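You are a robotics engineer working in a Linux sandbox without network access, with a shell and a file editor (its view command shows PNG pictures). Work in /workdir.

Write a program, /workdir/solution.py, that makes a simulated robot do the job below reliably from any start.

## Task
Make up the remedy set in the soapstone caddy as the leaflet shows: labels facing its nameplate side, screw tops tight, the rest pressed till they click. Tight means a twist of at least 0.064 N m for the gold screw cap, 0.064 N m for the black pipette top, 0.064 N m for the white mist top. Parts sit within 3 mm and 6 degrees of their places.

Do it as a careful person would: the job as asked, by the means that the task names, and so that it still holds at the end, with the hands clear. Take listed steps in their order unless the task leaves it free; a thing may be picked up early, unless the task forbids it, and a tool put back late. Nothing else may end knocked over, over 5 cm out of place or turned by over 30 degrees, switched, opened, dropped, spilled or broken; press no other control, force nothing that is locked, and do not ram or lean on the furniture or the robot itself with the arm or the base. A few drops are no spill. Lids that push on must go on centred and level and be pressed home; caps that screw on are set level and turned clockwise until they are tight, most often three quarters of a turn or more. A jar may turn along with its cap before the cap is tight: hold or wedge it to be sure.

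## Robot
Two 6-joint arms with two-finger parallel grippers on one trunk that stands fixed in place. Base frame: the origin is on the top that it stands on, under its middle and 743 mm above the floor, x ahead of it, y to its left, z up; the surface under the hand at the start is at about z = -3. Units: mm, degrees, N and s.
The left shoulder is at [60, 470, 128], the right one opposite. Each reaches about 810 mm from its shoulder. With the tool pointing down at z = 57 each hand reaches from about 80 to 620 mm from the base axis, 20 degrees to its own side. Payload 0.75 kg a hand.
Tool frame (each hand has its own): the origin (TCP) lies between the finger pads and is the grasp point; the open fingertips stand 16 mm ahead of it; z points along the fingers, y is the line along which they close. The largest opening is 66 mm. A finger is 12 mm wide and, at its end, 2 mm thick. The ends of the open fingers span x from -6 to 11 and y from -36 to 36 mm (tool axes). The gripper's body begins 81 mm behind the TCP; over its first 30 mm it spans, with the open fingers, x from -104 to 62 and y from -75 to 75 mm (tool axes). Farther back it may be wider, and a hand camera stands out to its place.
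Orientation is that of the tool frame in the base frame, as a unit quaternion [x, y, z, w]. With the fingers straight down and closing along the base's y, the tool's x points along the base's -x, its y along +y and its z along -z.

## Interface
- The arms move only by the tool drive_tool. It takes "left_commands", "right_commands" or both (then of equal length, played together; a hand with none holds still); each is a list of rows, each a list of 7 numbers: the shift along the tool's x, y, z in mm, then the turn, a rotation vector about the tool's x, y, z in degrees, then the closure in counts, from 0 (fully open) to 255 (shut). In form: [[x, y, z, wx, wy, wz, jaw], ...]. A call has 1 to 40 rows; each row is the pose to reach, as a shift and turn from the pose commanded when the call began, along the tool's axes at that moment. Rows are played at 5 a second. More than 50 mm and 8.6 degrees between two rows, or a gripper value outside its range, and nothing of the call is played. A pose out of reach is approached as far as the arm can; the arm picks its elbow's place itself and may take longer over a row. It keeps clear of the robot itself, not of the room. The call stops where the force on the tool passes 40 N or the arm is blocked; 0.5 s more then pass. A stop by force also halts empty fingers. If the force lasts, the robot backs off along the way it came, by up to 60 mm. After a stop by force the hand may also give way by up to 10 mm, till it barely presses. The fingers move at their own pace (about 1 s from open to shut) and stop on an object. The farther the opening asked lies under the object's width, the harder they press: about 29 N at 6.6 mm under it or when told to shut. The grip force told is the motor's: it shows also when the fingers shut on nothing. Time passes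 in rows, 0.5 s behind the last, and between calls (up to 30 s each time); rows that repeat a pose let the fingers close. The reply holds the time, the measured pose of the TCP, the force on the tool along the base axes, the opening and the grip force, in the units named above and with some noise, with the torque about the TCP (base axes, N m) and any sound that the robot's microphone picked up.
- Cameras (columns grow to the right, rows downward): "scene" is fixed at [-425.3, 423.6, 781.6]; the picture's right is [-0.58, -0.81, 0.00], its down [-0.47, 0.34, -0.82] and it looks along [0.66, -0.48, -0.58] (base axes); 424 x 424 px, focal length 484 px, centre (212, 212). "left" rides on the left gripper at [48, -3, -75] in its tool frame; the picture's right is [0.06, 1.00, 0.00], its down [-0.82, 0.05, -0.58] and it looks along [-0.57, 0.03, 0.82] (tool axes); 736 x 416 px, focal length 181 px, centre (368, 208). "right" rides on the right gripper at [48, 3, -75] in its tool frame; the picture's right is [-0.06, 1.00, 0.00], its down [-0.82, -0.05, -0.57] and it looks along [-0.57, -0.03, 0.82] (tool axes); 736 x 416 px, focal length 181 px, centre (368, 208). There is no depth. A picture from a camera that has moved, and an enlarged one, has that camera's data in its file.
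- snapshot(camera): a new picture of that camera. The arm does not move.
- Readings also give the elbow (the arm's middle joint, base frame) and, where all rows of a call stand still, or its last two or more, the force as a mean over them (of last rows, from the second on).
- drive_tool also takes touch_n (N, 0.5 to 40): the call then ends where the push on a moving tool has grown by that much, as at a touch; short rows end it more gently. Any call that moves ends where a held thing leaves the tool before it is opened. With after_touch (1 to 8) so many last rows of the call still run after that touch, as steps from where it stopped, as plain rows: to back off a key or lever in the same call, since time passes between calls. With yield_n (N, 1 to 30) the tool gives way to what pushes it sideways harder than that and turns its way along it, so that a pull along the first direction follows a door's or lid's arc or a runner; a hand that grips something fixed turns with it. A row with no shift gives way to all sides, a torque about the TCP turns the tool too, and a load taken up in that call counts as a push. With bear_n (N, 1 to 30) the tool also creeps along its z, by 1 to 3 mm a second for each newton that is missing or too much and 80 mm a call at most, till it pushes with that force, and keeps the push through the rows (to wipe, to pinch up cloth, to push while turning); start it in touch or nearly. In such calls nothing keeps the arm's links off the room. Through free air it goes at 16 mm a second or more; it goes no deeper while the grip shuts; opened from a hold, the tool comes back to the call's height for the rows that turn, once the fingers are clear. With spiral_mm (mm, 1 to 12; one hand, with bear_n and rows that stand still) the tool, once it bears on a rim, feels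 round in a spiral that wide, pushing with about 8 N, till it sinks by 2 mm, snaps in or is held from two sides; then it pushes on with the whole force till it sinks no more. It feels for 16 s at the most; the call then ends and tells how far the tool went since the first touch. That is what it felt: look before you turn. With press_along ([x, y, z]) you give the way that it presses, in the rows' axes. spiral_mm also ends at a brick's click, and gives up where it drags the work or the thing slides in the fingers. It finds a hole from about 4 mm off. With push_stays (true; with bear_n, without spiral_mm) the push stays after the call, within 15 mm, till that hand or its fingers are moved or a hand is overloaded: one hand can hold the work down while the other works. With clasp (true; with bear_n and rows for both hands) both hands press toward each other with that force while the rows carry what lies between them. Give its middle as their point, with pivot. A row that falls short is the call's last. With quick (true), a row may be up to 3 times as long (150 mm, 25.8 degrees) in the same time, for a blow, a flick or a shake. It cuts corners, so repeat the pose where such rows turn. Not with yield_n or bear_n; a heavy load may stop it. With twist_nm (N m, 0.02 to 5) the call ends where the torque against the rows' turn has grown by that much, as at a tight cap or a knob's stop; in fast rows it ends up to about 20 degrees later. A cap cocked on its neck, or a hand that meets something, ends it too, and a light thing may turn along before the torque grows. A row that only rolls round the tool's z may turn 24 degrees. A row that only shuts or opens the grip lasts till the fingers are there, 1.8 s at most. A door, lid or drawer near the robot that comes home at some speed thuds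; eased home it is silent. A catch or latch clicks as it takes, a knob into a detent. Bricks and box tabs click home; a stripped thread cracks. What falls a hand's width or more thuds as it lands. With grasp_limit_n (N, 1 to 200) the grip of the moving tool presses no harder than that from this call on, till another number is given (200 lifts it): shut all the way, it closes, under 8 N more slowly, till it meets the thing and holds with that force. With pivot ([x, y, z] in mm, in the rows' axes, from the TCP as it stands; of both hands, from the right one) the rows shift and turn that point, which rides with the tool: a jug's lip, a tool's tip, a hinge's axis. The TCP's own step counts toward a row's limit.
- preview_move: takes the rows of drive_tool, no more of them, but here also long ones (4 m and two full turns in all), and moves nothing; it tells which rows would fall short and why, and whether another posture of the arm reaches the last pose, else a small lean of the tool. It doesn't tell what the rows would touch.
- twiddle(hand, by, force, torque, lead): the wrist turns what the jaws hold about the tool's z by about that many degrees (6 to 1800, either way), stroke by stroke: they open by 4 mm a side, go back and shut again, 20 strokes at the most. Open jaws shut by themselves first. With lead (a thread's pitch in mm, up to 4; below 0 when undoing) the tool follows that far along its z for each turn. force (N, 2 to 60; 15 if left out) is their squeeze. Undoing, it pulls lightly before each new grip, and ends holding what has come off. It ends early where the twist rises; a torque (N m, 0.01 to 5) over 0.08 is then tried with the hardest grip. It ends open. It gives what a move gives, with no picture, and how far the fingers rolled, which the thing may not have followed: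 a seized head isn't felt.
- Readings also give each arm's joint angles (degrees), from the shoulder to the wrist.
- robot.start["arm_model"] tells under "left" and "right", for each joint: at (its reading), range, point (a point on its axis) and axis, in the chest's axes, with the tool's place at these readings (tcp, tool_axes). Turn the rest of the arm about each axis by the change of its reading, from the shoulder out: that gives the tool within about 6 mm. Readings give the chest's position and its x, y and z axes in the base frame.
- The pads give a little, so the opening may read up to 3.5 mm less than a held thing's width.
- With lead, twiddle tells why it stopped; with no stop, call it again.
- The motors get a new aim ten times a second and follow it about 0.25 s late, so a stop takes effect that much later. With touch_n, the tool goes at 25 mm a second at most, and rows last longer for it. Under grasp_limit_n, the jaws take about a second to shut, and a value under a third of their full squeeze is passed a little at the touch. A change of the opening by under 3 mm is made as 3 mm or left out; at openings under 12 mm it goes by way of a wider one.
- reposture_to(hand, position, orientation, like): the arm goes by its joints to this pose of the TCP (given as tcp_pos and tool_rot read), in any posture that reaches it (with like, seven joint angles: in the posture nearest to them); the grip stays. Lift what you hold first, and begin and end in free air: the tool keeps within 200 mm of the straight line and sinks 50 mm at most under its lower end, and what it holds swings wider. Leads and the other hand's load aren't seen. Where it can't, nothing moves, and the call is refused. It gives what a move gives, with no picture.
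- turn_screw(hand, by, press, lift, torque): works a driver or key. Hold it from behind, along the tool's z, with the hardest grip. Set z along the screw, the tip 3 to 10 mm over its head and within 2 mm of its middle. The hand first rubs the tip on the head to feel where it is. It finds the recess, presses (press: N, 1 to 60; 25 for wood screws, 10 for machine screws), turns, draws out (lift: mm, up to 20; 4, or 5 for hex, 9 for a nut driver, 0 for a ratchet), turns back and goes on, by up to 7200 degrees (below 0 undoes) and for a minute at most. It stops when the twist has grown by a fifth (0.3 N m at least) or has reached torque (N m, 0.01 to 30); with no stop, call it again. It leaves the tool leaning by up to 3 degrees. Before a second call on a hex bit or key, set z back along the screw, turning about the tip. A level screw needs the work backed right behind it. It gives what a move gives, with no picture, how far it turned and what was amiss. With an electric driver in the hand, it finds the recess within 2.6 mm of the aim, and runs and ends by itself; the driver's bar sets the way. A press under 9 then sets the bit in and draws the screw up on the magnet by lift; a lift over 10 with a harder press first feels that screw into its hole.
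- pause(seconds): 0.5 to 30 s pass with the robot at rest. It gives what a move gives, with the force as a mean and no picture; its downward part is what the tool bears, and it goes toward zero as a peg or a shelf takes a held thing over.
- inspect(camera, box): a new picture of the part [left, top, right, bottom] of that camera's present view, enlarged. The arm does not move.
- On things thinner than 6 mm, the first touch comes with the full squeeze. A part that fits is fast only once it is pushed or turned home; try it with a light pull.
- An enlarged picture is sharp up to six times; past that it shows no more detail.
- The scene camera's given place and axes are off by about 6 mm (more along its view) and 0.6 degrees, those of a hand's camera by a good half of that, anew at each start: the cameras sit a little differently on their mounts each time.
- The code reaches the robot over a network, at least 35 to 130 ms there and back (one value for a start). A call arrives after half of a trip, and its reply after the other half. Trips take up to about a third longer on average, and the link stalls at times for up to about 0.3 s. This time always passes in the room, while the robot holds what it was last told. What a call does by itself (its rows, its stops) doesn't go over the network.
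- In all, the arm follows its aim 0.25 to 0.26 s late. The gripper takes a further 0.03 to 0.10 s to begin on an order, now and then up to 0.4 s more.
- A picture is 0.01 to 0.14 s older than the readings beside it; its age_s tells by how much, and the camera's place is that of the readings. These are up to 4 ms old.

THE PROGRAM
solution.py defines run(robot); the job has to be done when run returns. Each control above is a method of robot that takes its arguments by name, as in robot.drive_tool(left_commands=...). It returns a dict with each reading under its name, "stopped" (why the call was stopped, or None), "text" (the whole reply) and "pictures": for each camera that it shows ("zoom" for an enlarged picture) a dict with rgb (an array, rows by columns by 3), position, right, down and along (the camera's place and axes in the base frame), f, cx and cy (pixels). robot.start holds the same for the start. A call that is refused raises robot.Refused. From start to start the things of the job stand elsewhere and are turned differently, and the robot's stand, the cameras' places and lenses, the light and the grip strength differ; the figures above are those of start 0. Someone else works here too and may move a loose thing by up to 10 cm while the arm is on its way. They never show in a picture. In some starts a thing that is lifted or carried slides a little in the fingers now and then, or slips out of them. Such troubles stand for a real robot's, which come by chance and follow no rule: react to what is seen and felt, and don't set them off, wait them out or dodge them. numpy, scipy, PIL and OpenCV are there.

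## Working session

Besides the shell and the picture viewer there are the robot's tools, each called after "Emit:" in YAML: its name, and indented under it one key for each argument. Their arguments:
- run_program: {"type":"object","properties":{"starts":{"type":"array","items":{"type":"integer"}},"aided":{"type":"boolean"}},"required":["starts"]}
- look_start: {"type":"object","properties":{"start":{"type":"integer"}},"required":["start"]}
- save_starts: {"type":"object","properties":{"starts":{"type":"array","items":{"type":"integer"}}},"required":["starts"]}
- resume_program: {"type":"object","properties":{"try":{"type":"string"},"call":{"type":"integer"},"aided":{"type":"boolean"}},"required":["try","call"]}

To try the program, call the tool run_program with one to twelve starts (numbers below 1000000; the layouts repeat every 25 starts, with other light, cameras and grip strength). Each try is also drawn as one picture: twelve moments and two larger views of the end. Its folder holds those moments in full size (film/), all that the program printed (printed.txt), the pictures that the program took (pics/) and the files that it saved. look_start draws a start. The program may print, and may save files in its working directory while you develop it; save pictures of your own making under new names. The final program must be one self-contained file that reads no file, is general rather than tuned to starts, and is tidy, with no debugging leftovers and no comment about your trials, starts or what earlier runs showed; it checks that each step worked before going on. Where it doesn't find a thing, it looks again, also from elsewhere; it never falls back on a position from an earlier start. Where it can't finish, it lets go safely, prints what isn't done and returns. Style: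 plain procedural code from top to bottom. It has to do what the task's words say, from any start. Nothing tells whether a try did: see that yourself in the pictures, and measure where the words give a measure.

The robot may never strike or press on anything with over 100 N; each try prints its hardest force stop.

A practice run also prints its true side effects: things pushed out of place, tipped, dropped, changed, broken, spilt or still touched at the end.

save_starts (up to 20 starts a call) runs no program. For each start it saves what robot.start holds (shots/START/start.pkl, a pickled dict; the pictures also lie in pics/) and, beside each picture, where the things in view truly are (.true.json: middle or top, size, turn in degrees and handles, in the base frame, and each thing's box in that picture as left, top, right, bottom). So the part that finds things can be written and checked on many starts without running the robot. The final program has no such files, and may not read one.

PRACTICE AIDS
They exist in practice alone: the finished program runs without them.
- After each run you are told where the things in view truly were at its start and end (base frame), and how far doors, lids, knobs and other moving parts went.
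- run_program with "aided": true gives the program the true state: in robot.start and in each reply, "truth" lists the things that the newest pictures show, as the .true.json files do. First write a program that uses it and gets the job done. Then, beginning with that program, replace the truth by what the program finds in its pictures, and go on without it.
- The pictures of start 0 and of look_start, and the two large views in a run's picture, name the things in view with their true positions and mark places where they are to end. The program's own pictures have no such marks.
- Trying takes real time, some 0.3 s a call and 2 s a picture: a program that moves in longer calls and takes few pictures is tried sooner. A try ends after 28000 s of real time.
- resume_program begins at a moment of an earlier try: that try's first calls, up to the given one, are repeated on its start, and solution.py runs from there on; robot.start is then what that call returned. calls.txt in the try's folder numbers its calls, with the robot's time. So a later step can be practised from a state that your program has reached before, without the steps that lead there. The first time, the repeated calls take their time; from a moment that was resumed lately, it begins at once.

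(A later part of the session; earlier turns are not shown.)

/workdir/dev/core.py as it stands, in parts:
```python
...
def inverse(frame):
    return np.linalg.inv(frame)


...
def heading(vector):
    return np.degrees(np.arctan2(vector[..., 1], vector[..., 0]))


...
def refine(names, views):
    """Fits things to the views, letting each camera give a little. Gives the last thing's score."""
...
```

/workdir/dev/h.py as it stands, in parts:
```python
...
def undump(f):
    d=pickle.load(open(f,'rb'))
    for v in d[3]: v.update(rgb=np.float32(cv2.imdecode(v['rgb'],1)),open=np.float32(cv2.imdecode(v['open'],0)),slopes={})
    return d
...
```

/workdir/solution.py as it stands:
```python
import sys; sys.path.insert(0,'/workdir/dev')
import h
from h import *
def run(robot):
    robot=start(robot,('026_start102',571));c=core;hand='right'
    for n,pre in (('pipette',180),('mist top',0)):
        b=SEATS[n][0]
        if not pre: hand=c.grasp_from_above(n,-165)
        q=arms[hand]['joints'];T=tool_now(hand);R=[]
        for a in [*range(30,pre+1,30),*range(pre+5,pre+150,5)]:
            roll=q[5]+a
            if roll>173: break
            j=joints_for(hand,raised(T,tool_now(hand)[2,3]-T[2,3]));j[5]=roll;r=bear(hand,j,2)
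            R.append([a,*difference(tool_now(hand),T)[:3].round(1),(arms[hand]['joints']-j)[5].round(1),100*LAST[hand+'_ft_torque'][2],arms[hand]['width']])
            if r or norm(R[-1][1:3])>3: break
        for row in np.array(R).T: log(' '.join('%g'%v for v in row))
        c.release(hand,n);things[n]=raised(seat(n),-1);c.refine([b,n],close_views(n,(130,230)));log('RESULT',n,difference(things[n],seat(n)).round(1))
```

```bash
cd /workdir; cat src/c_vision.py src/d_calib.py; cat dev/dv.py dev/build.py dev/truth.py dev/mont.py; ls runs; ls runs/018_start102 runs/018_start101
```

```text
# ---------------------------------------------------------------- measuring in pictures

# A finger's outline as its camera sees it: tool x, distance outward from the pad, tool z.
FINGER_OUTLINE = np.array([(10, 3, 17), (10, -1, 17), (-3, -1, 16), (-32, 8, -53), (-34, 14, -57), (-34, 14, -76), (0, 50, -76),
                           (17, 35, -59), (24, 33, -54), (30, 22, -47), (12, 28, -20)])


def project(view, points):
    local = apply(inverse(view["camera"]), points)
    return view["centre"] + view["focal"] * local[..., :2] / np.maximum(local[..., 2:], 1)


def make_view(hand, joints, width, picture):
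    """A picture with its camera's true pose and a mask of what the fingers leave open."""
    view = {"source": (hand, joints, width, picture), "rgb": np.float32(picture["rgb"]), "focal": picture["f"],
            "centre": np.array([picture["cx"], picture["cy"]]) - .5, "camera": camera_mount(hand), "slopes": {}}
    view["open"] = np.ones(view["rgb"].shape[:2], np.float32)
    for side in (-1, 1):
        cv2.fillPoly(view["open"], [np.int32(project(view, (FINGER_OUTLINE + width / 2 * Y) * [1, side, 1]))], 0)
    view["camera"] = tool_pose(hand, joints) @ view["camera"]
    return view


def sample(image, pixels):
    if not pixels.size:
        return np.zeros(pixels.shape[:-1] + image.shape[2:])
    grid = np.float32(pixels).reshape(len(pixels), -1, 2)
    return cv2.remap(image, grid, None, cv2.INTER_LINEAR).reshape(pixels.shape[:-1] + image.shape[2:])


def slope_tensor(rgb, blur):
    """Products of the colour slopes across and down a picture, relative to its local brightness."""
    smooth = cv2.GaussianBlur(rgb, (0, 0), blur)
    across, down = cv2.Sobel(smooth, -1, 1, 0), cv2.Sobel(smooth, -1, 0, 1)
    mean = np.full((1, 3), 1 / 3)
    tensor = cv2.merge([cv2.transform(a * b, mean) for a, b in ((across, across), (across, down), (down, down))])
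    light = cv2.blur(cv2.transform(smooth, mean), (int(8 * blur) | 1,) * 2) + 25
    return tensor * ((blur / 8 / light) ** 2)[..., None]


def edge_contrast(tensor, normal):
    """Contrast of edges that run square to this normal."""
    nx, ny = normal[..., 0], normal[..., 1]
    along = tensor[..., 0] * nx * nx + 2 * tensor[..., 1] * nx * ny + tensor[..., 2] * ny * ny
    return np.sqrt(np.maximum(4 * along - 3 * (tensor[..., 0] + tensor[..., 2]), 0))


def unhidden(view, points, others):
    """Which points the camera sees past the fingers and past these other things."""
    seen = sample(view["open"], project(view, points)) > .99
    rays = unit(view["camera"][:3, 3] - points)
    probes = points[:, None] + rays[:, None] * (.8 + np.arange(24)[:, None] ** 1.5)
    for name, frame in others.items():
        local = apply(inverse(frame), probes[seen])
        blocked = ((local > BOUNDS[name][0]) & (local < BOUNDS[name][1])).all(-1)
        if blocked.any():
            blocked[blocked] = inside(name, local[blocked])
            seen[seen] = ~blocked.any(1)
    return seen


def outline(view, name, frame, others):
    """Middles and runs, in the thing's frame, of the contours and creases that show in a view."""
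    middle, run, first, second = EDGES[name]
    sight = apply(inverse(frame), view["camera"][:3, 3]) - middle
    front, back = np.einsum("ij,ij->i", first, sight) > 0, np.einsum("ij,ij->i", second, sight) > 0
    shown = (front != back) | (front & (np.einsum("ij,ij->i", first, second) < .76))
    shown[shown] = unhidden(view, apply(frame, middle[shown]), {**others, name: frame})
    return middle[shown], run[shown]


def edge_matches(view, parts, frame, others, scale):
    """For each piece of outline: how it moves with the pose, and the picture's edges near it (in scales)."""
    placed = {**others, **{name: frame @ place for name, place in parts.items()}}
    pieces = [(place, *outline(view, name, frame @ place, placed)) for name, place in parts.items()]
    middle = np.vstack([apply(place, middle) for place, middle, _ in pieces])
    run = np.vstack([run @ place[:3, :3].T for place, _, run in pieces])
    if len(middle) < 5:
        return np.zeros((0, 6)), np.zeros((0, 19)), np.zeros((0, 19)), np.zeros(0)
    pixels = project(view, apply(frame, middle))
    along = project(view, apply(frame, middle + run)) - pixels
    normal = unit(along)[:, ::-1] * [-1, 1]
    motion = np.sum((project(view, apply(nudged(frame, .01 * np.eye(6)), middle)) - pixels) * normal, -1).T / .01
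    size = np.maximum(scale * norm(motion[:, :3]), 1)
    blur = 2 ** int(np.clip(np.log2(np.median(size) / 1.8), 0, 3))
    if blur not in view["slopes"]:
        view["slopes"][blur] = slope_tensor(view["rgb"], .9 * blur) * view["open"][..., None]
    steps = np.linspace(-3, 3, 21)
    probes = pixels[:, None] + (size[:, None] * steps)[..., None] * normal[:, None]
    contrast = edge_contrast(sample(view["slopes"][blur], probes), normal[:, None])
    before, peak, after = contrast[:, :-2], contrast[:, 1:-1], contrast[:, 2:]
    offset = steps[1:-1] + .15 * np.clip((after - before) / np.maximum(2 * peak - before - after, 1e-9), -1, 1)
    strength = (peak > before) * (peak >= after) * peak ** 2 / (peak ** 2 + .025 ** 2)
    return motion / size[:, None], offset, strength, np.minimum(norm(along) / norm(motion[:, :3]), norm(run))


def fit(parts, frame, views, spread, scales=(2.4, 1.2, .6, .3, .3), others=None):
    """Draws a thing, or a rigid group, onto the views' edges. Gives its pose, the share of outline found and its stiffness."""
    parts = {parts: np.eye(4)} if isinstance(parts, str) else parts
    prior, pull = frame, np.diag(1 / np.square(spread))
    for scale in scales:
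        motion, offset, strength, length = map(
            np.concatenate, zip(*[edge_matches(view, parts, frame, others or {}, scale) for view in views]))
        step, astray = np.zeros(6), difference(frame, prior)
        for width in (1.4, 1.2, 1, .8, .7):
            weight = strength * np.exp(-.5 * ((offset - (motion @ step)[:, None]) / width) ** 2)
            total = weight.sum(1) + 1e-9
            weighted = motion.T * (length / 2 * total / (total + .3))
            step = np.linalg.solve(weighted @ motion + pull, weighted @ ((weight * offset).sum(1) / total) - pull @ astray)
        frame = nudged(frame, step)
    return frame, length @ weight.max(1, initial=0) / (length.sum() + 10), weighted @ motion


def plan_view(view, point, cell, half):
    """The view redrawn as if it looked straight down, with cells of this size at the point's height."""
    height = view["camera"][2, 3] - point[2]
    flat = {"camera": pose(np.diag([1., 1, -1]), view["camera"][:3, 3]), "focal": height / cell,
            "centre": half + (view["camera"][:2, 3] - point[:2]) / cell}
    grid = (np.indices((2 * half + 1,) * 2)[::-1].transpose(1, 2, 0) - half) * cell
    pixels = project(view, point + grid @ np.eye(2, 3))
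    blur = max(.4 * norm(pixels[half, half] - pixels[half + 1, half + 1]) / 1.4, .3)
    flat["rgb"] = sample(cv2.GaussianBlur(view["rgb"], (0, 0), min(blur, 8)), pixels)
    flat["open"] = cv2.erode(np.floor(sample(view["open"], pixels) + .01), np.ones((3, 3)))
    return flat


def sweep(name, guesses, views, reach, cell):
    """Slides each guess over the table; gives the best places with their scores, best first."""
    centre = np.mean([guess[:3, 3] for guess in guesses], 0)
    span, margin = int(reach / cell), int(1.6 * norm(EDGES[name][0]).max() / cell) + 3
    scores, lengths = np.zeros((len(guesses), 2 * span + 1, 2 * span + 1), np.float32), np.full(len(guesses), 20 / cell)
    for view in views:
        flat = plan_view(view, centre, cell, span + margin)
        normals = np.float32(turn(Z, np.arange(12) * 15 + 90)[:, None, None, :2, 0])
        contrast = edge_contrast(slope_tensor(flat["rgb"], .7), normals) * cv2.erode(flat["open"], np.ones((3, 3)))
        edges = np.array([cv2.GaussianBlur(layer / (layer + .05), (0, 0), .7) for layer in contrast])
        windows = np.lib.stride_tricks.sliding_window_view(edges - .7 * edges.mean(0), scores.shape[1:], (1, 2))
        flat["open"] = np.ones_like(flat["open"])
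        for k, guess in enumerate(guesses):
            middle, run = outline(flat, name, guess, {})
            pixels = project(flat, apply(guess, middle))
            along = project(flat, apply(guess, middle + run)) - pixels
            column, row = np.clip(np.int32(pixels + .5) - span, 0, 2 * margin).T
            scores[k] += np.tensordot(np.float32(norm(along)), windows[np.int32(heading(along) / 15 + 12.5) % 12, row, column], 1)
            lengths[k] += norm(along).sum()
    found = []
    for guess, score, length in zip(guesses, scores, lengths):
        row, column = np.unravel_index(score.argmax(), score.shape)
        found.append((score.max() / length, shift([(column - span) * cell, (row - span) * cell, 0]) @ guess))
    return sorted(found, key=lambda item: -item[0])


# ---------------------------------------------------------------- calibration

def standing(x, y, z, yaw):
    return shift([x, y, z]) @ turn(Z, yaw)


def solve_arm_errors(sightings, caddy):
    """Sets the arms' errors so that all sightings show one level caddy. Gives its pose and each sighting's misfit."""
    def misfits(values):
        arm_error["right"], arm_error["left"] = values[4:].reshape(2, -1) * ERROR_SPREAD
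        result = np.zeros((len(sightings), 6))
        for hand in set(hands):
            own = hands == hand
            expected = inverse(tool_pose(hand, joints[own]) @ camera_mount(hand)) @ standing(*values[:4])
            result[own] = np.einsum("nij,nj->ni", weights[own], difference(expected, seen[own]))
        return result

    hands, joints, seen, weights = map(np.array, zip(*sightings))
    values = np.r_[caddy[:3, 3], heading(caddy[:3, 0]), np.ravel([arm_error[hand] / ERROR_SPREAD for hand in HANDS])]
    trust = np.ones((len(sightings), 1))
    for _ in range(3):
        values = least_squares(lambda v: np.r_[np.ravel(trust * misfits(v)), v[4:]], values, max_nfev=6).x
        misfit = norm(misfits(values))
        trust = 1 / np.hypot(1, misfit[:, None] / 4)
    return standing(*values[:4]), misfit


def sighting(view, frame, stiffness):
    axes = np.kron(np.eye(2), view["camera"][:3, :3])
    weights = np.linalg.cholesky(axes.T @ stiffness @ axes + 1e-6 * np.eye(6)).T
    return *view["source"][:2], inverse(view["camera"]) @ frame, weights / 2


import pickle,sys,time
from core import *
import core,kin
from mont import mont
np.set_printoptions(precision=2,suppress=True,linewidth=200)
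NAMES={'soapstone caddy':'caddy','blue square bottle':'blue bottle','green square bottle':'green bottle','red square bottle':'red bottle','open balm tin':'tin','roller ball insert':'roller','gold screw cap':'gold cap','black pipette top':'pipette','white mist top':'mist top','red dust cap':'dust cap','orange tin lid':'lid','bottle board':'board','cap holder':'holder','leaflet':'leaflet'}
def load(s,run='010'):
    st,TT,log=pickle.load(open(f'/workdir/runs/{run}_start{s}/log.pkl','rb'))
    for e in log: e['c']['rgb']=cv2.imdecode(e['c']['rgb'],1);e['kind']=NAMES.get(e['kind'],e['kind'])
    return st,{NAMES.get(n,n):t for n,t in TT.items()},log
def V(e): return make_view(e['h'],kin.joints(e['h'],e['r']),e['r'][e['h']+'_width'],e['c'])
def draw(v,items,mask=False,crop=None,size=300,gain=True):
    im=v['rgb'].copy();k=1;o=np.zeros(2)
    if crop is not None:
        u=project(v,apply(items[0][1],EDGES[items[0][0]][0]));c=(u.max(0)+u.min(0))/2;w=(u.max(0)-u.min(0)).max()*crop;k=size/w;o=c-w/2
        im=cv2.warpAffine(im,np.array([[k,0,-k*o[0]],[0,k,-k*o[1]]]),(size,size),flags=cv2.INTER_CUBIC)
    if gain: im*=np.clip(120/max(im[im>0].mean() if (im>0).any() else 1,1),1,2.5)
    im=np.uint8(np.clip(im,0,255))[:,:,::-1].copy()
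    if mask: im[cv2.morphologyEx(v['open'],cv2.MORPH_GRADIENT,np.ones((2,2)))>0]=(255,0,255)
    for i,(n,T) in enumerate(items):
        m,_=outline(v,n,T,{a:b for a,b in items if a!=n and a not in ("wall",)})
        if len(m):
            for u in (project(v,apply(T,m))-o)*k: cv2.circle(im,tuple(int(round(a*8)) for a in u),6,(255,255,0),-1,cv2.LINE_AA,3)
    return im
def cal(s):
    a,C=pickle.load(open(f'/workdir/runs/010_start{s}/cal.pkl','rb'));arm_error.update(a);return C
def setshape(n,sol): SHAPES[n]=sol;EDGES[n]=edge_table(sol)
def tune(n,mk,p,groups,steps=(1,.5,.25),spread=[5]*6,keys=None):
    def ev(p,keep=False):
        setshape(n,mk(**p));R=[fit(n,g[0],g[1],spread,(.5,.25,.25),g[2] if len(g)>2 else None) for g in groups]
        if keep:
            for g,r in zip(groups,R): g[0]=r[0]
        return np.mean([r[1] for r in R])
    for st in steps:
        ev(p,True);best=ev(p)
        for k in keys or p:
            for d in (st,-st):
                moved=False
                while True:
                    q=dict(p);q[k]=round(q[k]+d,2);v=ev(q)
                    if v>best+1e-4: best,p,moved=v,q,True
                    else: break
                if moved: break
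        print(n,st,round(best,3),p,flush=True)
    ev(p,True);return p
def groups(n):
    g=pickle.load(open(f'/tmp/g_{n}.pkl','rb'))
    for a in g:
        for v in a[2]: v['rgb']=np.float32(v['rgb']);v['open']=np.float32(v['open'])
    return g
def side(n,G,k=3,size=330):
    L=[(abs(unit(v['camera'][:3,3]-g[0][:3,3])@g[0][:3,2]-.3)+norm(v['camera'][:3,3]-g[0][:3,3])/500,v,g[0]) for g in G for v in g[1]]
    L.sort(key=lambda a:a[0]);return [draw(v,[(n,fit(n,T,[v],[.5]*6,(.5,.25))[0])],crop=1.25,size=size) for _,v,T in L[:k]]
import glob
open('/workdir/dev/core.py','w').write(''.join(open(f).read() for f in sorted(glob.glob('/workdir/src/*.py'))).rstrip()+'\n')
import json,glob
def truth(s):
    T={}
    for c in ('scene','left','right'):
        for t in json.load(open(f'/workdir/shots/{s}/pics/000_{c}.true.json'))['things']:
            T.setdefault(t['name'],dict(t,seen=''))['seen']+=c[0]
    return T
if __name__=='__main__':
    names={}
    for s in range(25):
        for n,t in truth(s).items(): names.setdefault(n,[]).append((s,t))
    for n,l in names.items():
        print(n,len(l))
import sys,cv2,numpy as np
def mont(ims,cols,out,scale=1):
    ims=[cv2.imread(i) if isinstance(i,str) else i for i in ims]
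    if scale!=1: ims=[cv2.resize(i,None,fx=scale,fy=scale,interpolation=cv2.INTER_CUBIC if scale>1 else cv2.INTER_AREA) for i in ims]
    h=max(i.shape[0] for i in ims);w=max(i.shape[1] for i in ims)
    rows=(len(ims)+cols-1)//cols
    M=np.zeros((rows*h,cols*w,3),np.uint8)
    for k,i in enumerate(ims):
        M[k//cols*h:k//cols*h+i.shape[0],k%cols*w:k%cols*w+i.shape[1]]=i
    cv2.imwrite(out,M)
if __name__=='__main__':
    mont(sys.argv[4:],int(sys.argv[2]),sys.argv[1],float(sys.argv[3]))
003_start6
004_start0
004_start12
004_start13
004_start134
004_start14
004_start17
004_start20
004_start25
004_start33
004_start7
004_start8
004_start9
005_start0
006_start12
006_start23
006_start9
007_start9
008_start9
009_start1
009_start7
010_start100
010_start101
010_start102
010_start103
010_start104
010_start105
010_start106
010_start107
010_start108
010_start109
010_start110
010_start111
011_start100
011_start101
011_start102
012_start100
013_start101
014_start101
015_start101
016_start101
017_start112
017_start113
018_start101
018_start102
019_start102
020_start102
021_start102
022_start102
023_start102
024_start102
025_start102
026_start102
027_start102
runs/018_start101:
calls.txt
ck_108.pkl
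ck_155.pkl
ck_202.pkl
ck_243.pkl
ck_72.pkl
film
film.png
log.txt
o
pics
printed.txt
solution.py

runs/018_start102:
calls.txt
ck_116.pkl
ck_148.pkl
ck_181.pkl
ck_223.pkl
ck_72.pkl
film
film.png
log.txt
o
pics
printed.txt
solution.py
```

View /workdir/start0/pics/000_scene.png

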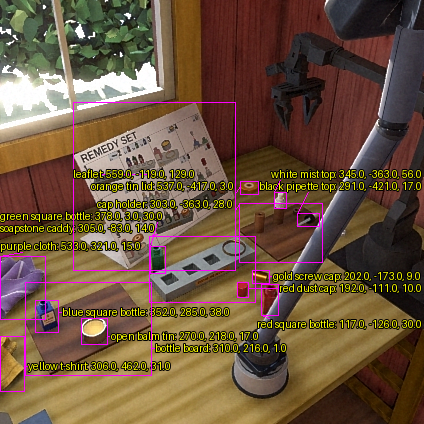

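```bash
cd /workdir; cat runs/018_start102/solution.py; for r in 019 020 021 022 023 024 025; do echo "--- $r"; cat runs/${r}_start102/solution.py | tail -n +4; ls runs/${r}_start102 | grep ck; done; cat runs/018_start102/log.txt | cut -c1-170 | head -90
```

```text
import sys; sys.path.insert(0,'/workdir/dev')
import h
from h import *
def run(robot):
    robot=start(robot);c=core
    c.begin(robot);log('cal',c.calibrate());c.survey();checkpoint('survey')
    for n in (*BOTTLES,'tin','roller'):
      for k in range(3):
        try:
            c.locate(n);hand,grip,goal,direct=c.plan_move(n,25);c.grasp(hand,n,grip);c.glide(hand,raised(tool_now(hand),rise(n)));c.put(hand,n,goal,direct)
            if direct:
                c.locate(n);log('RESULT',n,difference(things[n],seat(n)).round(1));fitted.append(n);checkpoint(n);break
        except RuntimeError as e:
            log('ERR',e);return
--- 019
def run(robot):
    robot=start(robot,('018_start102',223));c=core
    things['blue bottle']=seat('blue bottle')
    for n in ('roller','pipette','mist top','lid'):
      b=SEATS[n][0];c.locate(b);log('BASE',difference(things[b],seat(b)).round(1))
      for k in range(3):
        try:
            c.locate(n);hand,grip,goal,direct=c.plan_move(n,15);c.grasp(hand,n,grip);c.glide(hand,raised(tool_now(hand),rise(n)));checkpoint('lifted');c.put(hand,n,goal,direct)
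            if direct:
                c.refine([b,n],close_views(n,(130,230)));log('RESULT',n,difference(things[n],seat(n)).round(1));fitted.append(n);checkpoint(n);break
        except RuntimeError as e:
            log('ERR',e);return
ck_252.pkl
ck_267.pkl
ck_288.pkl
--- 020
def run(robot):
    raw=robot;robot=start(robot);c=core
    c.begin(robot);rng=np.random.default_rng(0);out=[];t0=time.time()
    tree=cKDTree(robot_points());things['wall']=shift([0,-900,0])
    for j1 in (0,50,85,110):
      q0=np.array([j1,-10,110,0,80,0.]);c.follow('right',[q0]);T0=links('right',arms['right']['command'])[5];n=0
      while n<220:
        r=rng.uniform(120,330 if j1<60 else 480);a=j1+rng.uniform(-25,25)
        T=shift(SHOULDER['right']*[1,1,0]+turn(Z,a)[:3,0]*r+rng.uniform(12,45)*Z)@turn(Z,rng.uniform(0,360))@turn(Y,180+rng.uniform(-45,45))
        q=joints_for('right',T)
        if joint_room(q)<0: continue
        room,fl=clearance('right',q,36,tree)
        if room<0 or fl<0 or (room>24 and r>260): continue
        rep=raw.preview_move(right_commands=[[*difference(inverse(T0)@links('right',x)[5],np.eye(4)).tolist(),115] for x in np.linspace(q0,q,5)[1:]]);n+=1
        out.append((q,rep['text']))
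    pickle.dump(out,open('pv.pkl','wb'));print(time.time()-t0,{k:v for k,v in rep.items() if k!='text'})
--- 021
def run(robot):
    robot=start(robot,('019_start102',288));c=core
    things['pipette']=undump('/workdir/runs/019_start102/d/0331_refine.pkl')[2]['pipette']
    for n in ('pipette','mist top','lid'):
      b=SEATS[n][0];c.locate(b);log('BASE',difference(things[b],seat(b)).round(1))
      for k in range(3):
        try:
            c.locate(n);hand,grip,goal,direct=c.plan_move(n);c.grasp(hand,n,grip);c.glide(hand,raised(tool_now(hand),rise(n)));checkpoint('lifted');c.put(hand,n,goal,direct)
            if direct:
                c.refine([b,n],close_views(n,(130,230)));log('RESULT',n,difference(things[n],seat(n)).round(1));fitted.append(n);checkpoint(n);break
        except RuntimeError as e:
            log('ERR',e);return
--- 022
def run(robot):
    robot=start(robot,('019_start102',288));c=core
    things['pipette']=undump('/workdir/runs/019_start102/d/0331_refine.pkl')[2]['pipette']
    for n in ('pipette','mist top','lid'):
      b=SEATS[n][0];c.locate(b);log('BASE',difference(things[b],seat(b)).round(1))
      for k in range(3):
        try:
            c.locate(n);hand,grip,goal,direct=c.plan_move(n);c.grasp(hand,n,grip);c.glide(hand,raised(tool_now(hand),rise(n)));checkpoint('lifted');c.put(hand,n,goal,direct)
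            if direct:
                c.refine([b,n],close_views(n,(130,230)));log('RESULT',n,difference(things[n],seat(n)).round(1));fitted.append(n);checkpoint(n);break
        except RuntimeError as e:
            log('ERR',e);return
ck_310.pkl
ck_327.pkl
ck_355.pkl
ck_374.pkl
ck_407.pkl
ck_426.pkl
ck_443.pkl
--- 023
def run(robot):
    robot=start(robot,('022_start102',443));c=core;things['tin']=seat('tin')
    for n in ('roller','lid'):
        b=SEATS[n][0];hand=c.grasp_from_above(n,0);q=arms[hand]['joints'];T=tool_now(hand)
        for F in (4,8,12,16,20,24,28,32,0):
            r=bear(hand,q,F);log(F,r,difference(tool_now(hand),T).round(1),LAST[hand+'_contact_force'])
        c.release(hand,n);c.refine([b,n],close_views(n,(130,230)));log('RESULT',n,difference(things[n],seat(n)).round(1))
    checkpoint('pressed')
    n='mist top';b=SEATS[n][0];hand=c.grasp_from_above(n,-150);q=arms[hand]['joints'];T=tool_now(hand);checkpoint('gripped')
    bear(hand,q,4);a=arms[hand]['command']
    for k in range(40):
        if a[5]>150: break
        a=a+[0,0,0,0,0,20];r=command(hand,[a-[0,0,0,0,0,10],a,a],twist_nm=.12);log(round(a[5]),r,difference(tool_now(hand),T)[:3].round(1),(arms[hand]['joints']-a)[5].round(2),LAST[hand+'_ft_torque'],arms[hand]['width'])
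        if r: break
    c.release(hand,n);c.refine([b,n],close_views(n,(130,230)));log('RESULT',n,difference(things[n],seat(n)).round(1))
    n='pipette';b=SEATS[n][0];hand=c.grasp_from_above(n,0);T=tool_now(hand)
    r=take_readings(robot.twiddle(hand=hand,by=900,torque=.1,lead=3));log(r['text'].split('truth')[0][:900],difference(tool_now(hand),T))
ck_503.pkl
ck_521.pkl
--- 024
def run(robot):
    robot=start(robot,('022_start102',443));c=core;things['tin']=seat('tin')
    def ramp(hand,Fs=(6,12,18,24,0)):
        q=arms[hand]['joints'];T=tool_now(hand)
        for F in Fs:
            r=bear(hand,q,F);log(F,r,difference(tool_now(hand),T).round(1),LAST[hand+'_contact_force'],state['clicks'])
    n='lid';hand=c.grasp_from_above(n,0);ramp(hand);c.release(hand,n)
    c.refine([n],close_views(n,(130,230)));log('RESULT',n,difference(things[n],seat(n)).round(1))
    n='roller';p=apply(things[n],10*Z);hand=c.grasp_from_above(n,0);o=HANDS[hand==HANDS[0]];watch(o,p);peek(o,p,'a');ramp(hand,(6,12));peek(o,p,'b');ramp(hand,(0,));c.release(hand,n);peek(o,p,'c')
    c.set_jaw(hand,0);T=pose(tool_now(hand)[:3,:3],apply(things[n],23*Z))@shift([-3,0,-16]);glide(hand,raised(T,8));c.settle(hand,raised(T,1),16*Z,.4);peek(o,p,'d');ramp(hand);peek(o,p,'e');glide(hand,raised(T,40));peek(o,p,'f')
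--- 025
def run(robot):
    robot=start(robot,('022_start102',443));c=core;things['tin']=seat('tin')
    n='lid';hand='right';T=pose(tool_now(hand)[:3,:3]*0+rot(180*Y),apply(things[n],12*Z))@shift([-3,0,-16]);arms[hand]['jaw']=jaw_for(24)
    move_to(hand,joints_for(hand,raised(T,70)));glide(hand,raised(T,10));c.settle(hand,raised(T,2),16*Z,.5);c.lower(hand,raised(T,-2));q=arms[hand]['joints']
    for F in (3,6,9,12,15,18,21,24):
        r=bear(hand,q,F);log(F,r,difference(tool_now(hand),T).round(1),LAST[hand+'_contact_force'],state['clicks'])
        if state['clicks']: break
    glide(hand,raised(T,70));things[n]=seat(n)
    c.refine([n],close_views(n,(130,230)));log('RESULT',n,difference(things[n],seat(n)).round(1))
    for n in ('mist top','pipette'):
      b=SEATS[n][0]
      for stroke in range(2):
        hand=c.grasp_from_above(n,-165);q=arms[hand]['joints'];T=tool_now(hand)
        bear(hand,q,3);a=arms[hand]['command'];R=[]
        while a[5]<150:
            a=a+[0,0,0,0,0,15];r=command(hand,[a-[0,0,0,0,0,7.5],a,a]);R.append([a[5],*difference(tool_now(hand),T)[:3],(arms[hand]['joints']-a)[5],LAST[hand+'_ft_torque'][2]])
        log('\n'+str(np.array(R).T.round(2)).replace('  ',' ').replace('  ',' '))
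        c.release(hand,n);things[n]=raised(seat(n),1);c.refine([b,n],close_views(n,(130,230)));log('RESULT',n,difference(things[n],seat(n)).round(1))
3   reply drive_tool {"right joints allow a turn about the tool's z of": [110.0, -240.0]}
5   reply drive_tool {"right joints allow a turn about the tool's z of": [30.0, -310.0]}
7   reply drive_tool {"right joints allow a turn about the tool's z of": [50.0, -300.0]}
9   reply drive_tool {"right joints allow a turn about the tool's z of": [140.0, -200.0]}
11   reply drive_tool {"right joints allow a turn about the tool's z of": [130.0, -210.0]}
13   reply drive_tool {"right joints allow a turn about the tool's z of": [280.0, -60.0]}
15   reply drive_tool {"right joints allow a turn about the tool's z of": [320.0, -30.0]}
17   reply drive_tool {"right joints allow a turn about the tool's z of": [240.0, -100.0]}
19   reply drive_tool {"right joints allow a turn about the tool's z of": [170.0, -170.0]}
21   reply drive_tool {"right joints allow a turn about the tool's z of": [160.0, -180.0]}
22   reply drive_tool {"left joints allow a turn about the tool's z of": [240.0, -100.0]}
24   reply drive_tool {"left joints allow a turn about the tool's z of": [10.0, -330.0]}
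26   reply drive_tool {"left joints allow a turn about the tool's z of": [70.0, -30.0]}
28   reply drive_tool {"left joints allow a turn about the tool's z of": [140.0, -210.0]}
30   reply drive_tool {"left joints allow a turn about the tool's z of": [120.0, -220.0]}
32   reply drive_tool {"left joints allow a turn about the tool's z of": [270.0, -70.0]}
34   reply drive_tool {"left joints allow a turn about the tool's z of": [330.0, -10.0]}
36   reply drive_tool {"left joints allow a turn about the tool's z of": [220.0, -120.0]}
38   reply drive_tool {"left joints allow a turn about the tool's z of": [150.0, -190.0]}
39 cal True
40   reply drive_tool {"left joints allow a turn about the tool's z of": [180.0, -160.0]}
42   reply drive_tool {"left joints allow a turn about the tool's z of": [170.0, -170.0]}
44   reply drive_tool {"left joints allow a turn about the tool's z of": [180.0, -160.0]}
46   reply drive_tool {"left joints allow a turn about the tool's z of": [220.0, -130.0]}
48   reply drive_tool {"left joints allow a turn about the tool's z of": [230.0, -120.0]}
50   reply drive_tool {"left joints allow a turn about the tool's z of": [220.0, -120.0]}
52   reply drive_tool {"left joints allow a turn about the tool's z of": [250.0, -90.0]}
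54   reply drive_tool {"left joints allow a turn about the tool's z of": [240.0, -100.0]}
56   reply drive_tool {"left joints allow a turn about the tool's z of": [180.0, -160.0]}
57   reply drive_tool {"right joints allow a turn about the tool's z of": [170.0, -180.0]}
59   reply drive_tool {"right joints allow a turn about the tool's z of": [170.0, -170.0]}
61   reply drive_tool {"right joints allow a turn about the tool's z of": [160.0, -180.0]}
63   reply drive_tool {"right joints allow a turn about the tool's z of": [130.0, -210.0]}
65   reply drive_tool {"right joints allow a turn about the tool's z of": [120.0, -220.0]}
67   reply drive_tool {"right joints allow a turn about the tool's z of": [130.0, -220.0]}
69   reply drive_tool {"right joints allow a turn about the tool's z of": [90.0, -250.0]}
71   reply drive_tool {"right joints allow a turn about the tool's z of": [110.0, -240.0]}
72   find blue bottle [344.5 281.3   2.1] t0.4
72   find green bottle [307.  126.9   1.6] t0.2
72   find red bottle [262.2 270.9   4.2] t1.1
72   find dust cap [ 494.3 -345.5   -6.4] t1.1
72   find lid [  60.3 -173.6   -4.5] t0.6
72   find tin [263.8 212.9   2.1] t2.0
72   find gold cap [ 250.6 -262.4   16.1] t87.5
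72   find pipette None
72   find mist top [ 309.8 -352.6   57.3] t0.6
72   find roller [ 172.6 -349.8    1.5] t83.6
72 CHECKPOINT survey
73   reply drive_tool {"right joints allow a turn about the tool's z of": [160.0, -180.0]}
74   reply drive_tool {"left joints allow a turn about the tool's z of": [210.0, -140.0]}
76   reply drive_tool {"left joints allow a turn about the tool's z of": [330.0, -10.0]}
77   refine ['blue bottle'] 0.52 [343.8 281.4  35.7] t0.6 true ([350.0, 281.0, 36.0], -91.0, 0)
77 plan blue bottle left direct [265.  14.   2.] leans 5.0 5.0
78   reply drive_tool {"left joints allow a turn about the tool's z of": [120.0, -220.0]}
79   reply drive_tool {"left joints allow a turn about the tool's z of": [120.0, -220.0]}
80   fit grasp 0.52 [ 0.4  0.1 -0.  -0.4  0.4  0.6]
81   reply drive_tool {"left joints allow a turn about the tool's z of": [120.0, -220.0]}
82   reply drive_tool {"left joints allow a turn about the tool's z of": [120.0, -220.0]}
83   reply drive_tool {"left joints allow a turn about the tool's z of": [120.0, -220.0]}
83   settle [-0.36  0.14  0.49] [ 0.2  0.3 -0.1]
84   reply drive_tool {"left joints allow a turn about the tool's z of": [120.0, -220.0]}
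84   jaw 0 29.4 27.9 [343.8 279.2  50.6] t175.3
85   reply drive_tool {"left joints allow a turn about the tool's z of": [120.0, -220.0]}
86   reply drive_tool {"left joints allow a turn about the tool's z of": [170.0, -170.0]}
87   fit sight_caddy 0.57 [-0.4  0.4  0.5 -0.  -0.  -0.1]
88   reply drive_tool {"left joints allow a turn about the tool's z of": [170.0, -170.0]}
89   fit measure_hold 0.47 [-2.  -0.1  5.9  0.3  3.2  0. ]
90   reply drive_tool {"left joints allow a turn about the tool's z of": [170.0, -170.0]}
91   reply drive_tool {"left joints allow a turn about the tool's z of": [170.0, -170.0]}
92   reply drive_tool {"left joints allow a turn about the tool's z of": [170.0, -170.0]}
93   reply drive_tool {"left joints allow a turn about the tool's z of": [170.0, -170.0]}
94   reply drive_tool {"left joints allow a turn about the tool's z of": [170.0, -170.0]}
95   reply drive_tool {"left joints allow a turn about the tool's z of": [170.0, -170.0]}
96   reply drive_tool {"left joints allow a turn about the tool's z of": [170.0, -170.0]}
97   reply drive_tool {"left joints allow a turn about the tool's z of": [170.0, -170.0]}
98   reply drive_tool {"left joints allow a turn about the tool's z of": [170.0, -170.0]}
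99   reply drive_tool {"left joints allow a turn about the tool's z of": [170.0, -170.0]}
100   reply drive_tool {"left joints allow a turn about the tool's z of": [170.0, -170.0]}
101   reply drive_tool {"left joints allow a turn about the tool's z of": [170.0, -170.0]}
102   reply drive_tool {"left joints allow a turn about the tool's z of": [170.0, -170.0]}
103   reply drive_tool {"left joints allow a turn about the tool's z of": [170.0, -170.0]}
104   reply drive_tool {"left joints allow a turn about the tool's z of": [170.0, -170.0]}
104   settle [-0.46 -0.03  0.72] [ 0.   0.2 -0.2]
105   reply drive_tool {"left joints allow a turn about the tool's z of": [170.0, -170.0]}
105   lower [ 0.2 -0.3  0.5  0.1  0.  -0.2] [1.8, -2.5, 5.3]
106   reply drive_tool {"left joints allow a turn about the tool's z of": [170.0, -170.0]}
106   lower [ 0.8 -1.6  1.5 -0.1 -0.  -0.2] [2.0, -2.9, 4.8]
107   reply drive_tool {"left joints allow a turn about the tool's z of": [170.0, -170.0]}
107   jaw 43 43.4 0.1 [265.   14.2  55.9] t178.0
108   reply drive_tool {"left joints allow a turn about the tool's z of": [170.0, -170.0]}
```

```bash
cd /workdir; grep -h "refine\|RESULT\|BASE" runs/02[2567]_start102/log.txt | cut -c1-170; cd dev; python3 - <<'E'
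from h import *
import glob
for f in sorted(glob.glob('/workdir/runs/02[567]_start102/d/*refine.pkl')):
    n,_,T,v=undump(f)
    print(f[-30:],[(m,(inverse(T['caddy'])@T[m])[:3,3].round(1),heading((inverse(T['caddy'])@T[m])[:3,0]).round(1)) for m in n])
E
tail -5 ../runs/027_start102/printed.txt
```

```text
295   refine ['green bottle'] 0.63 [284.9 -43.5  38.1] t0.1 true ([288.0, -42.0, 39.0], -72.0, 0)
295 BASE [ 1.2 -0.8 -1.1 -0.   0.1 -0.6]
301   refine ['pipette'] 0.57 [ 241.4 -511.5   10.4] t105.9 true ([244.0, -511.0, 11.0], -129.0, 106)
320   refine ['pipette'] 0.52 [155.  -46.3   6.8] t90.0 true ([158.0, -45.0, 7.0], -135.0, 90)
355   refine ['green bottle', 'pipette'] 0.60 [284.5 -42.8  62.5] t0.4 true ([288.0, -42.0, 62.0], -175.0, 0)
355 RESULT pipette [-0.1 -0.1  3.3  0.2  0.4 90.8]
361   refine ['red bottle'] 0.64 [ 303.5 -100.    38.6] t0.0 true ([307.0, -99.0, 39.0], -72.0, 0)
361 BASE [-0.  -0.4 -0.3 -0.   0.  -1. ]
367   refine ['mist top'] 0.62 [ 310.1 -352.3   52.8] t0.2 true ([313.0, -352.0, 54.0], -94.0, 0)
407   refine ['red bottle', 'mist top'] 0.59 [ 303.  -100.6   59.4] t0.3 true ([306.0, -99.0, 60.0], 94.0, 0)
407 RESULT mist top [  -0.    -0.2    3.4   -0.3   -0.1 -130.6]
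413   refine ['tin'] 0.73 [ 325.  -164.7   34.1] t0.2 true ([328.0, -164.0, 35.0], 114.0, 0)
413 BASE [ -0.3  -0.5   0.1   0.2   0.1 -44.1]
419   refine ['lid'] 0.77 [  60.6 -173.3    0.6] t0.2 true ([64.0, -172.0, 1.0], -31.0, 0)
443   refine ['tin', 'lid'] 0.78 [ 324.4 -164.2   44.5] t0.1 true ([328.0, -164.0, 45.0], 33.0, 0)
443 RESULT lid [-3.9  2.5  4.8  0.1  0.1 46.4]
462   refine ['lid'] 0.78 [ 324.6 -164.7   43.3] t0.1 true ([328.0, -164.0, 44.0], 33.0, 0)
462 RESULT lid [-0.5 -0.5  1.3  0.1  0.  -0.1]
498   refine ['red bottle', 'mist top'] 0.59 [ 303.3 -100.6   57. ] t0.2 true ([307.0, -100.0, 57.0], 139.0, 0)
498 RESULT mist top [ 0.  -0.1  0.6 -0.1  0.2 -5.9]
486   refine ['red bottle', 'mist top'] 0.60 [ 303.2 -100.9   57. ] t0.2 true ([306.0, -100.0, 57.0], 154.0, 0)
486 RESULT mist top [ 0.1 -0.1  1.1 -0.1  0.1 -3.9]
517   refine ['red bottle', 'mist top'] 0.61 [ 303.7 -100.2   55.3] t0.2 true ([307.0, -99.0, 56.0], -25.0, 0)
517 RESULT mist top [-0.1 -0.2 -0.3 -0.2  0.1 -3.4]
565   refine ['green bottle', 'pipette'] 0.57 [284.1 -43.4  59.7] t0.5 true ([287.0, -42.0, 60.0], -115.0, 0)
565 RESULT pipette [-0.1 -0.1  1.3 -0.2  0.5 -3. ]
597   refine ['green bottle', 'pipette'] 0.57 [284.3 -43.8  57.8] t0.5 true ([288.0, -42.0, 58.0], 66.0, 0)
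597 RESULT pipette [-0.  -0.1 -0.2 -0.1  0.5 -0.3]
605   refine ['green bottle', 'pipette'] 0.58 [284.  -43.2  57.5] t0.3 true ([287.0, -42.0, 58.0], 5.0, 0)
605 RESULT pipette [ 0.  -0.  -0.7 -0.1  0.3 -0.5]
643   refine ['red bottle', 'mist top'] 0.63 [302.8 -99.6  55.7] t0.2 true ([306.0, -99.0, 55.0], -86.0, 0)
643 RESULT mist top [-0.  -0.3 -0.9 -0.1  0.2  0.3]
025_start102/d/0462_refine.pkl [('lid', array([92.3, -0.6, 43.3]), np.float64(-0.1))]
025_start102/d/0498_refine.pkl [('red bottle', array([25.4, -0.3, 11.6]), np.float64(1.1)), ('mist top', array([24.9, -0.2, 66.3]), np.float64(-5.9))]
026_start102/d/0486_refine.pkl [('red bottle', array([25.6, -0.4, 11.1]), np.float64(0.9)), ('mist top', array([25.1, -0.5, 66.2]), np.float64(-3.9))]
026_start102/d/0517_refine.pkl [('red bottle', array([25. ,  0.4, 10.8]), np.float64(-1.0)), ('mist top', array([24.7,  0.2, 64.5]), np.float64(-3.4))]
026_start102/d/0565_refine.pkl [('green bottle', array([-35.2,   0. ,  11.6]), np.float64(-1.5)), ('pipette', array([-35.4,  -0. ,  66.9]), np.float64(-3.0))]
026_start102/d/0597_refine.pkl [('green bottle', array([-34.5,   0.1,  11.2]), np.float64(-0.2)), ('pipette', array([-35. ,   0. ,  65.1]), np.float64(-0.3))]
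027_start102/d/0605_refine.pkl [('green bottle', array([-35.3,  -0.2,  11.4]), np.float64(0.4)), ('pipette', array([-35.7,  -0. ,  64.7]), np.float64(-0.5))]
027_start102/d/0643_refine.pkl [('red bottle', array([24.4, -0.3, 11.8]), np.float64(0.6)), ('mist top', array([23.8, -0.4, 64.9]), np.float64(0.3))]
```

```bash
cd /workdir; cat runs/027_start102/log.txt | cut -c1-220; cat runs/025_start102/log.txt | head -12 | cut -c1-200; tail -3 runs/022_start102/calls.txt; ls -la --time-style=full-iso runs/018_start102 | cut -c20-
```

```text
597 30 60 90 120 150 180 185 190 195 200 205 210 215 220 225 230 235 240 245 250 255 260 265 270 275 280
597 -0.2 -0.3 -0.3 -0.4 -0.4 -0.1 -0.1 -0 -0.1 -0.1 -0 -0 -0 0.4 0.3 0.3 0.3 0.3 0.3 0.2 0.2 -0.3 -0.9 -1.2 -1.2 -1.4
597 -0 0.5 0.4 0.3 0.3 0.2 0.2 0.2 0.3 0.3 0.2 0.3 0.2 0.1 0.1 0.1 0.1 0.1 0.1 0 0.1 0.4 1.1 1.4 2.1 2.9
597 -0.3 -0.9 -1 -1.2 -1.4 -1.6 -1.6 -1.7 -1.7 -1.7 -1.8 -1.8 -1.9 -2.1 -2.1 -2.1 -2.1 -2.1 -2.2 -2.3 -2.4 -2.6 -2.6 -2.4 -2.6 -2.3
597 -0.5 -0.5 -0.8 -0.5 -0.5 -0.8 -0.8 -0.9 -0.1 -0.6 -0.9 -0.9 -0.8 -0.8 -0.6 -1 -0.8 -1 -1.1 -0.9 -1.4 -2 -2 -0.9 -1.3 -1.4
597 8 2 8 7 8 8 9 4 1 9 10 4 9 9 11 13 16 19 19 14 32 45 37 17 32 35
597 24.4 24.4 24.4 24.4 24.4 24.4 24.4 24.4 24.4 24.4 24.4 24.4 24.4 24.4 24.4 24.4 24.4 24.4 24.4 23.9 23.8 23.9 24.2 23.9 23.7 23.5
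598   jaw 40 40.5 0.2 [282.3 -41.   77.8] t179.3
605   refine ['green bottle', 'pipette'] 0.58 [284.  -43.2  57.5] t0.3 true ([287.0, -42.0, 58.0], 5.0, 0)
605 RESULT pipette [ 0.  -0.  -0.7 -0.1  0.3 -0.5]
607   fit grasp 0.44 [-0.4  0.1  0.   0.2 -0.1  0. ]
610   settle [-0.17 -0.37  0.09] [-0.2  0.1  0. ]
611   jaw 0 27.2 28.1 [ 303.1 -100.5   77.4] t180.0
635 5 10 15 20 25 30 35 40 45 50 55 60 65 70 75 80 85 90 95 100 105 110 115 120
635 -0.2 -0.2 -0.2 -0.2 -0.3 -0.3 -0.3 -0.3 -0.3 -0.3 -0.3 -0.3 -0.3 -0.1 -0 0.1 0.3 0.4 0.6 0.9 0.6 -0 -0.3 -0.7
635 0.3 0.2 0.3 0.3 0.3 0.3 0.3 0.3 0.3 0.3 0.3 0.3 0.4 0.4 0.3 0.3 0.2 0.1 -0.3 -1 -2.1 -2.3 -2.8 -3.5
635 -0.1 -0.2 -0.2 -0.2 -0.3 -0.3 -0.3 -0.3 -0.4 -0.4 -0.4 -0.5 -0.5 -0.6 -0.8 -1 -1.4 -1.5 -1.7 -2 -2.5 -2.6 -2.7 -2.8
635 -0.1 -0.4 -0.5 -0.5 -0.4 -0.4 -0.2 -0.6 -0.6 -0.8 -0.8 -0.7 -1.3 -1.8 -1.6 -1.1 -0.4 -1.5 -1.9 -1.7 -1.6 -1 -2.2 -2.2
635 6 8 8 8 8 5 9 10 14 17 19 22 29 42 34 23 4 31 43 41 38 29 44 53
635 27.2 27.2 27.2 27.2 27.2 27.2 27.2 27.2 27.2 27.2 27.2 27.2 27.2 27.3 27.4 27.4 26.9 26.7 26.7 27.2 27.3 26.7 26.5 26.5
636   jaw 43 43.5 0.0 [ 301.8 -104.    73.7] t178.9
643   refine ['red bottle', 'mist top'] 0.63 [302.8 -99.6  55.7] t0.2 true ([306.0, -99.0, 55.0], -86.0, 0)
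643 RESULT mist top [-0.  -0.3 -0.9 -0.1  0.2  0.3]
450   settle [ 0.11 -0.11 -0.86] [0.2 0.1 0.2]
451   lower [ 0.   0.   2.   0.1 -0.3  0.3] [-0.5, -1.7, 11.3]
452 3 None [ 0.1  0.  -0.   0.1 -0.3  0.3] [1.1, 3.5, 12.2] 0
453 6 None [ 0.   0.1 -0.1  0.1 -0.3  0.3] [4.1, 3.4, 14.8] 0
454 9 None [-0.2  0.1 -0.2  0.2 -0.2  0.2] [1.7, 2.0, 15.4] 0
455   reply drive_tool {'heard': 'snap'}
455 12 None [-0.4 -0.3 -1.1  0.1 -0.2  0.2] [1.1, 2.5, 13.7] 1
462   refine ['lid'] 0.78 [ 324.6 -164.7   43.3] t0.1 true ([328.0, -164.0, 44.0], 33.0, 0)
462 RESULT lid [-0.5 -0.5  1.3  0.1  0.  -0.1]
464   fit grasp 0.41 [ 0.5 -0.1 -0.1  0.1 -0.2 -0. ]
467   settle [ 0.32 -0.69 -0.74] [-0.3 -0.2  0.1]
468   jaw 0 27.4 27.8 [ 303.5 -101.3   80.6] t179.5
441 855.5 s preview_move
442 861.5 s drive_tool
443 861.6 s inspect

 agent    4096 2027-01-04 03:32:44.264218309 +0000 .
 agent    4096 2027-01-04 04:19:20.428320506 +0000 ..
 agent    4849 1970-01-01 00:00:00.000000000 +0000 calls.txt
 agent  166533 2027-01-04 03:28:30.760399115 +0000 ck_116.pkl
 agent  192824 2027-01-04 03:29:33.412100310 +0000 ck_148.pkl
 agent  220836 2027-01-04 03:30:46.484447245 +0000 ck_181.pkl
 agent  257070 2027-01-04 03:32:14.204649556 +0000 ck_223.pkl
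 agent  130477 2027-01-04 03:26:59.136490336 +0000 ck_72.pkl
 agent    4096 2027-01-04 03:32:44.216218307 +0000 film
 agent 1388445 1970-01-01 00:00:00.000000000 +0000 film.png
 agent   18380 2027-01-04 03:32:24.488217586 +0000 log.txt
 agent    4096 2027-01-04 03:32:24.412217583 +0000 o
 agent    4096 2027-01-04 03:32:24.061292979 +0000 pics
 agent       0 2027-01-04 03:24:45.679474660 +0000 printed.txt
 agent     636 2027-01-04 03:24:45.261030785 +0000 solution.py
```

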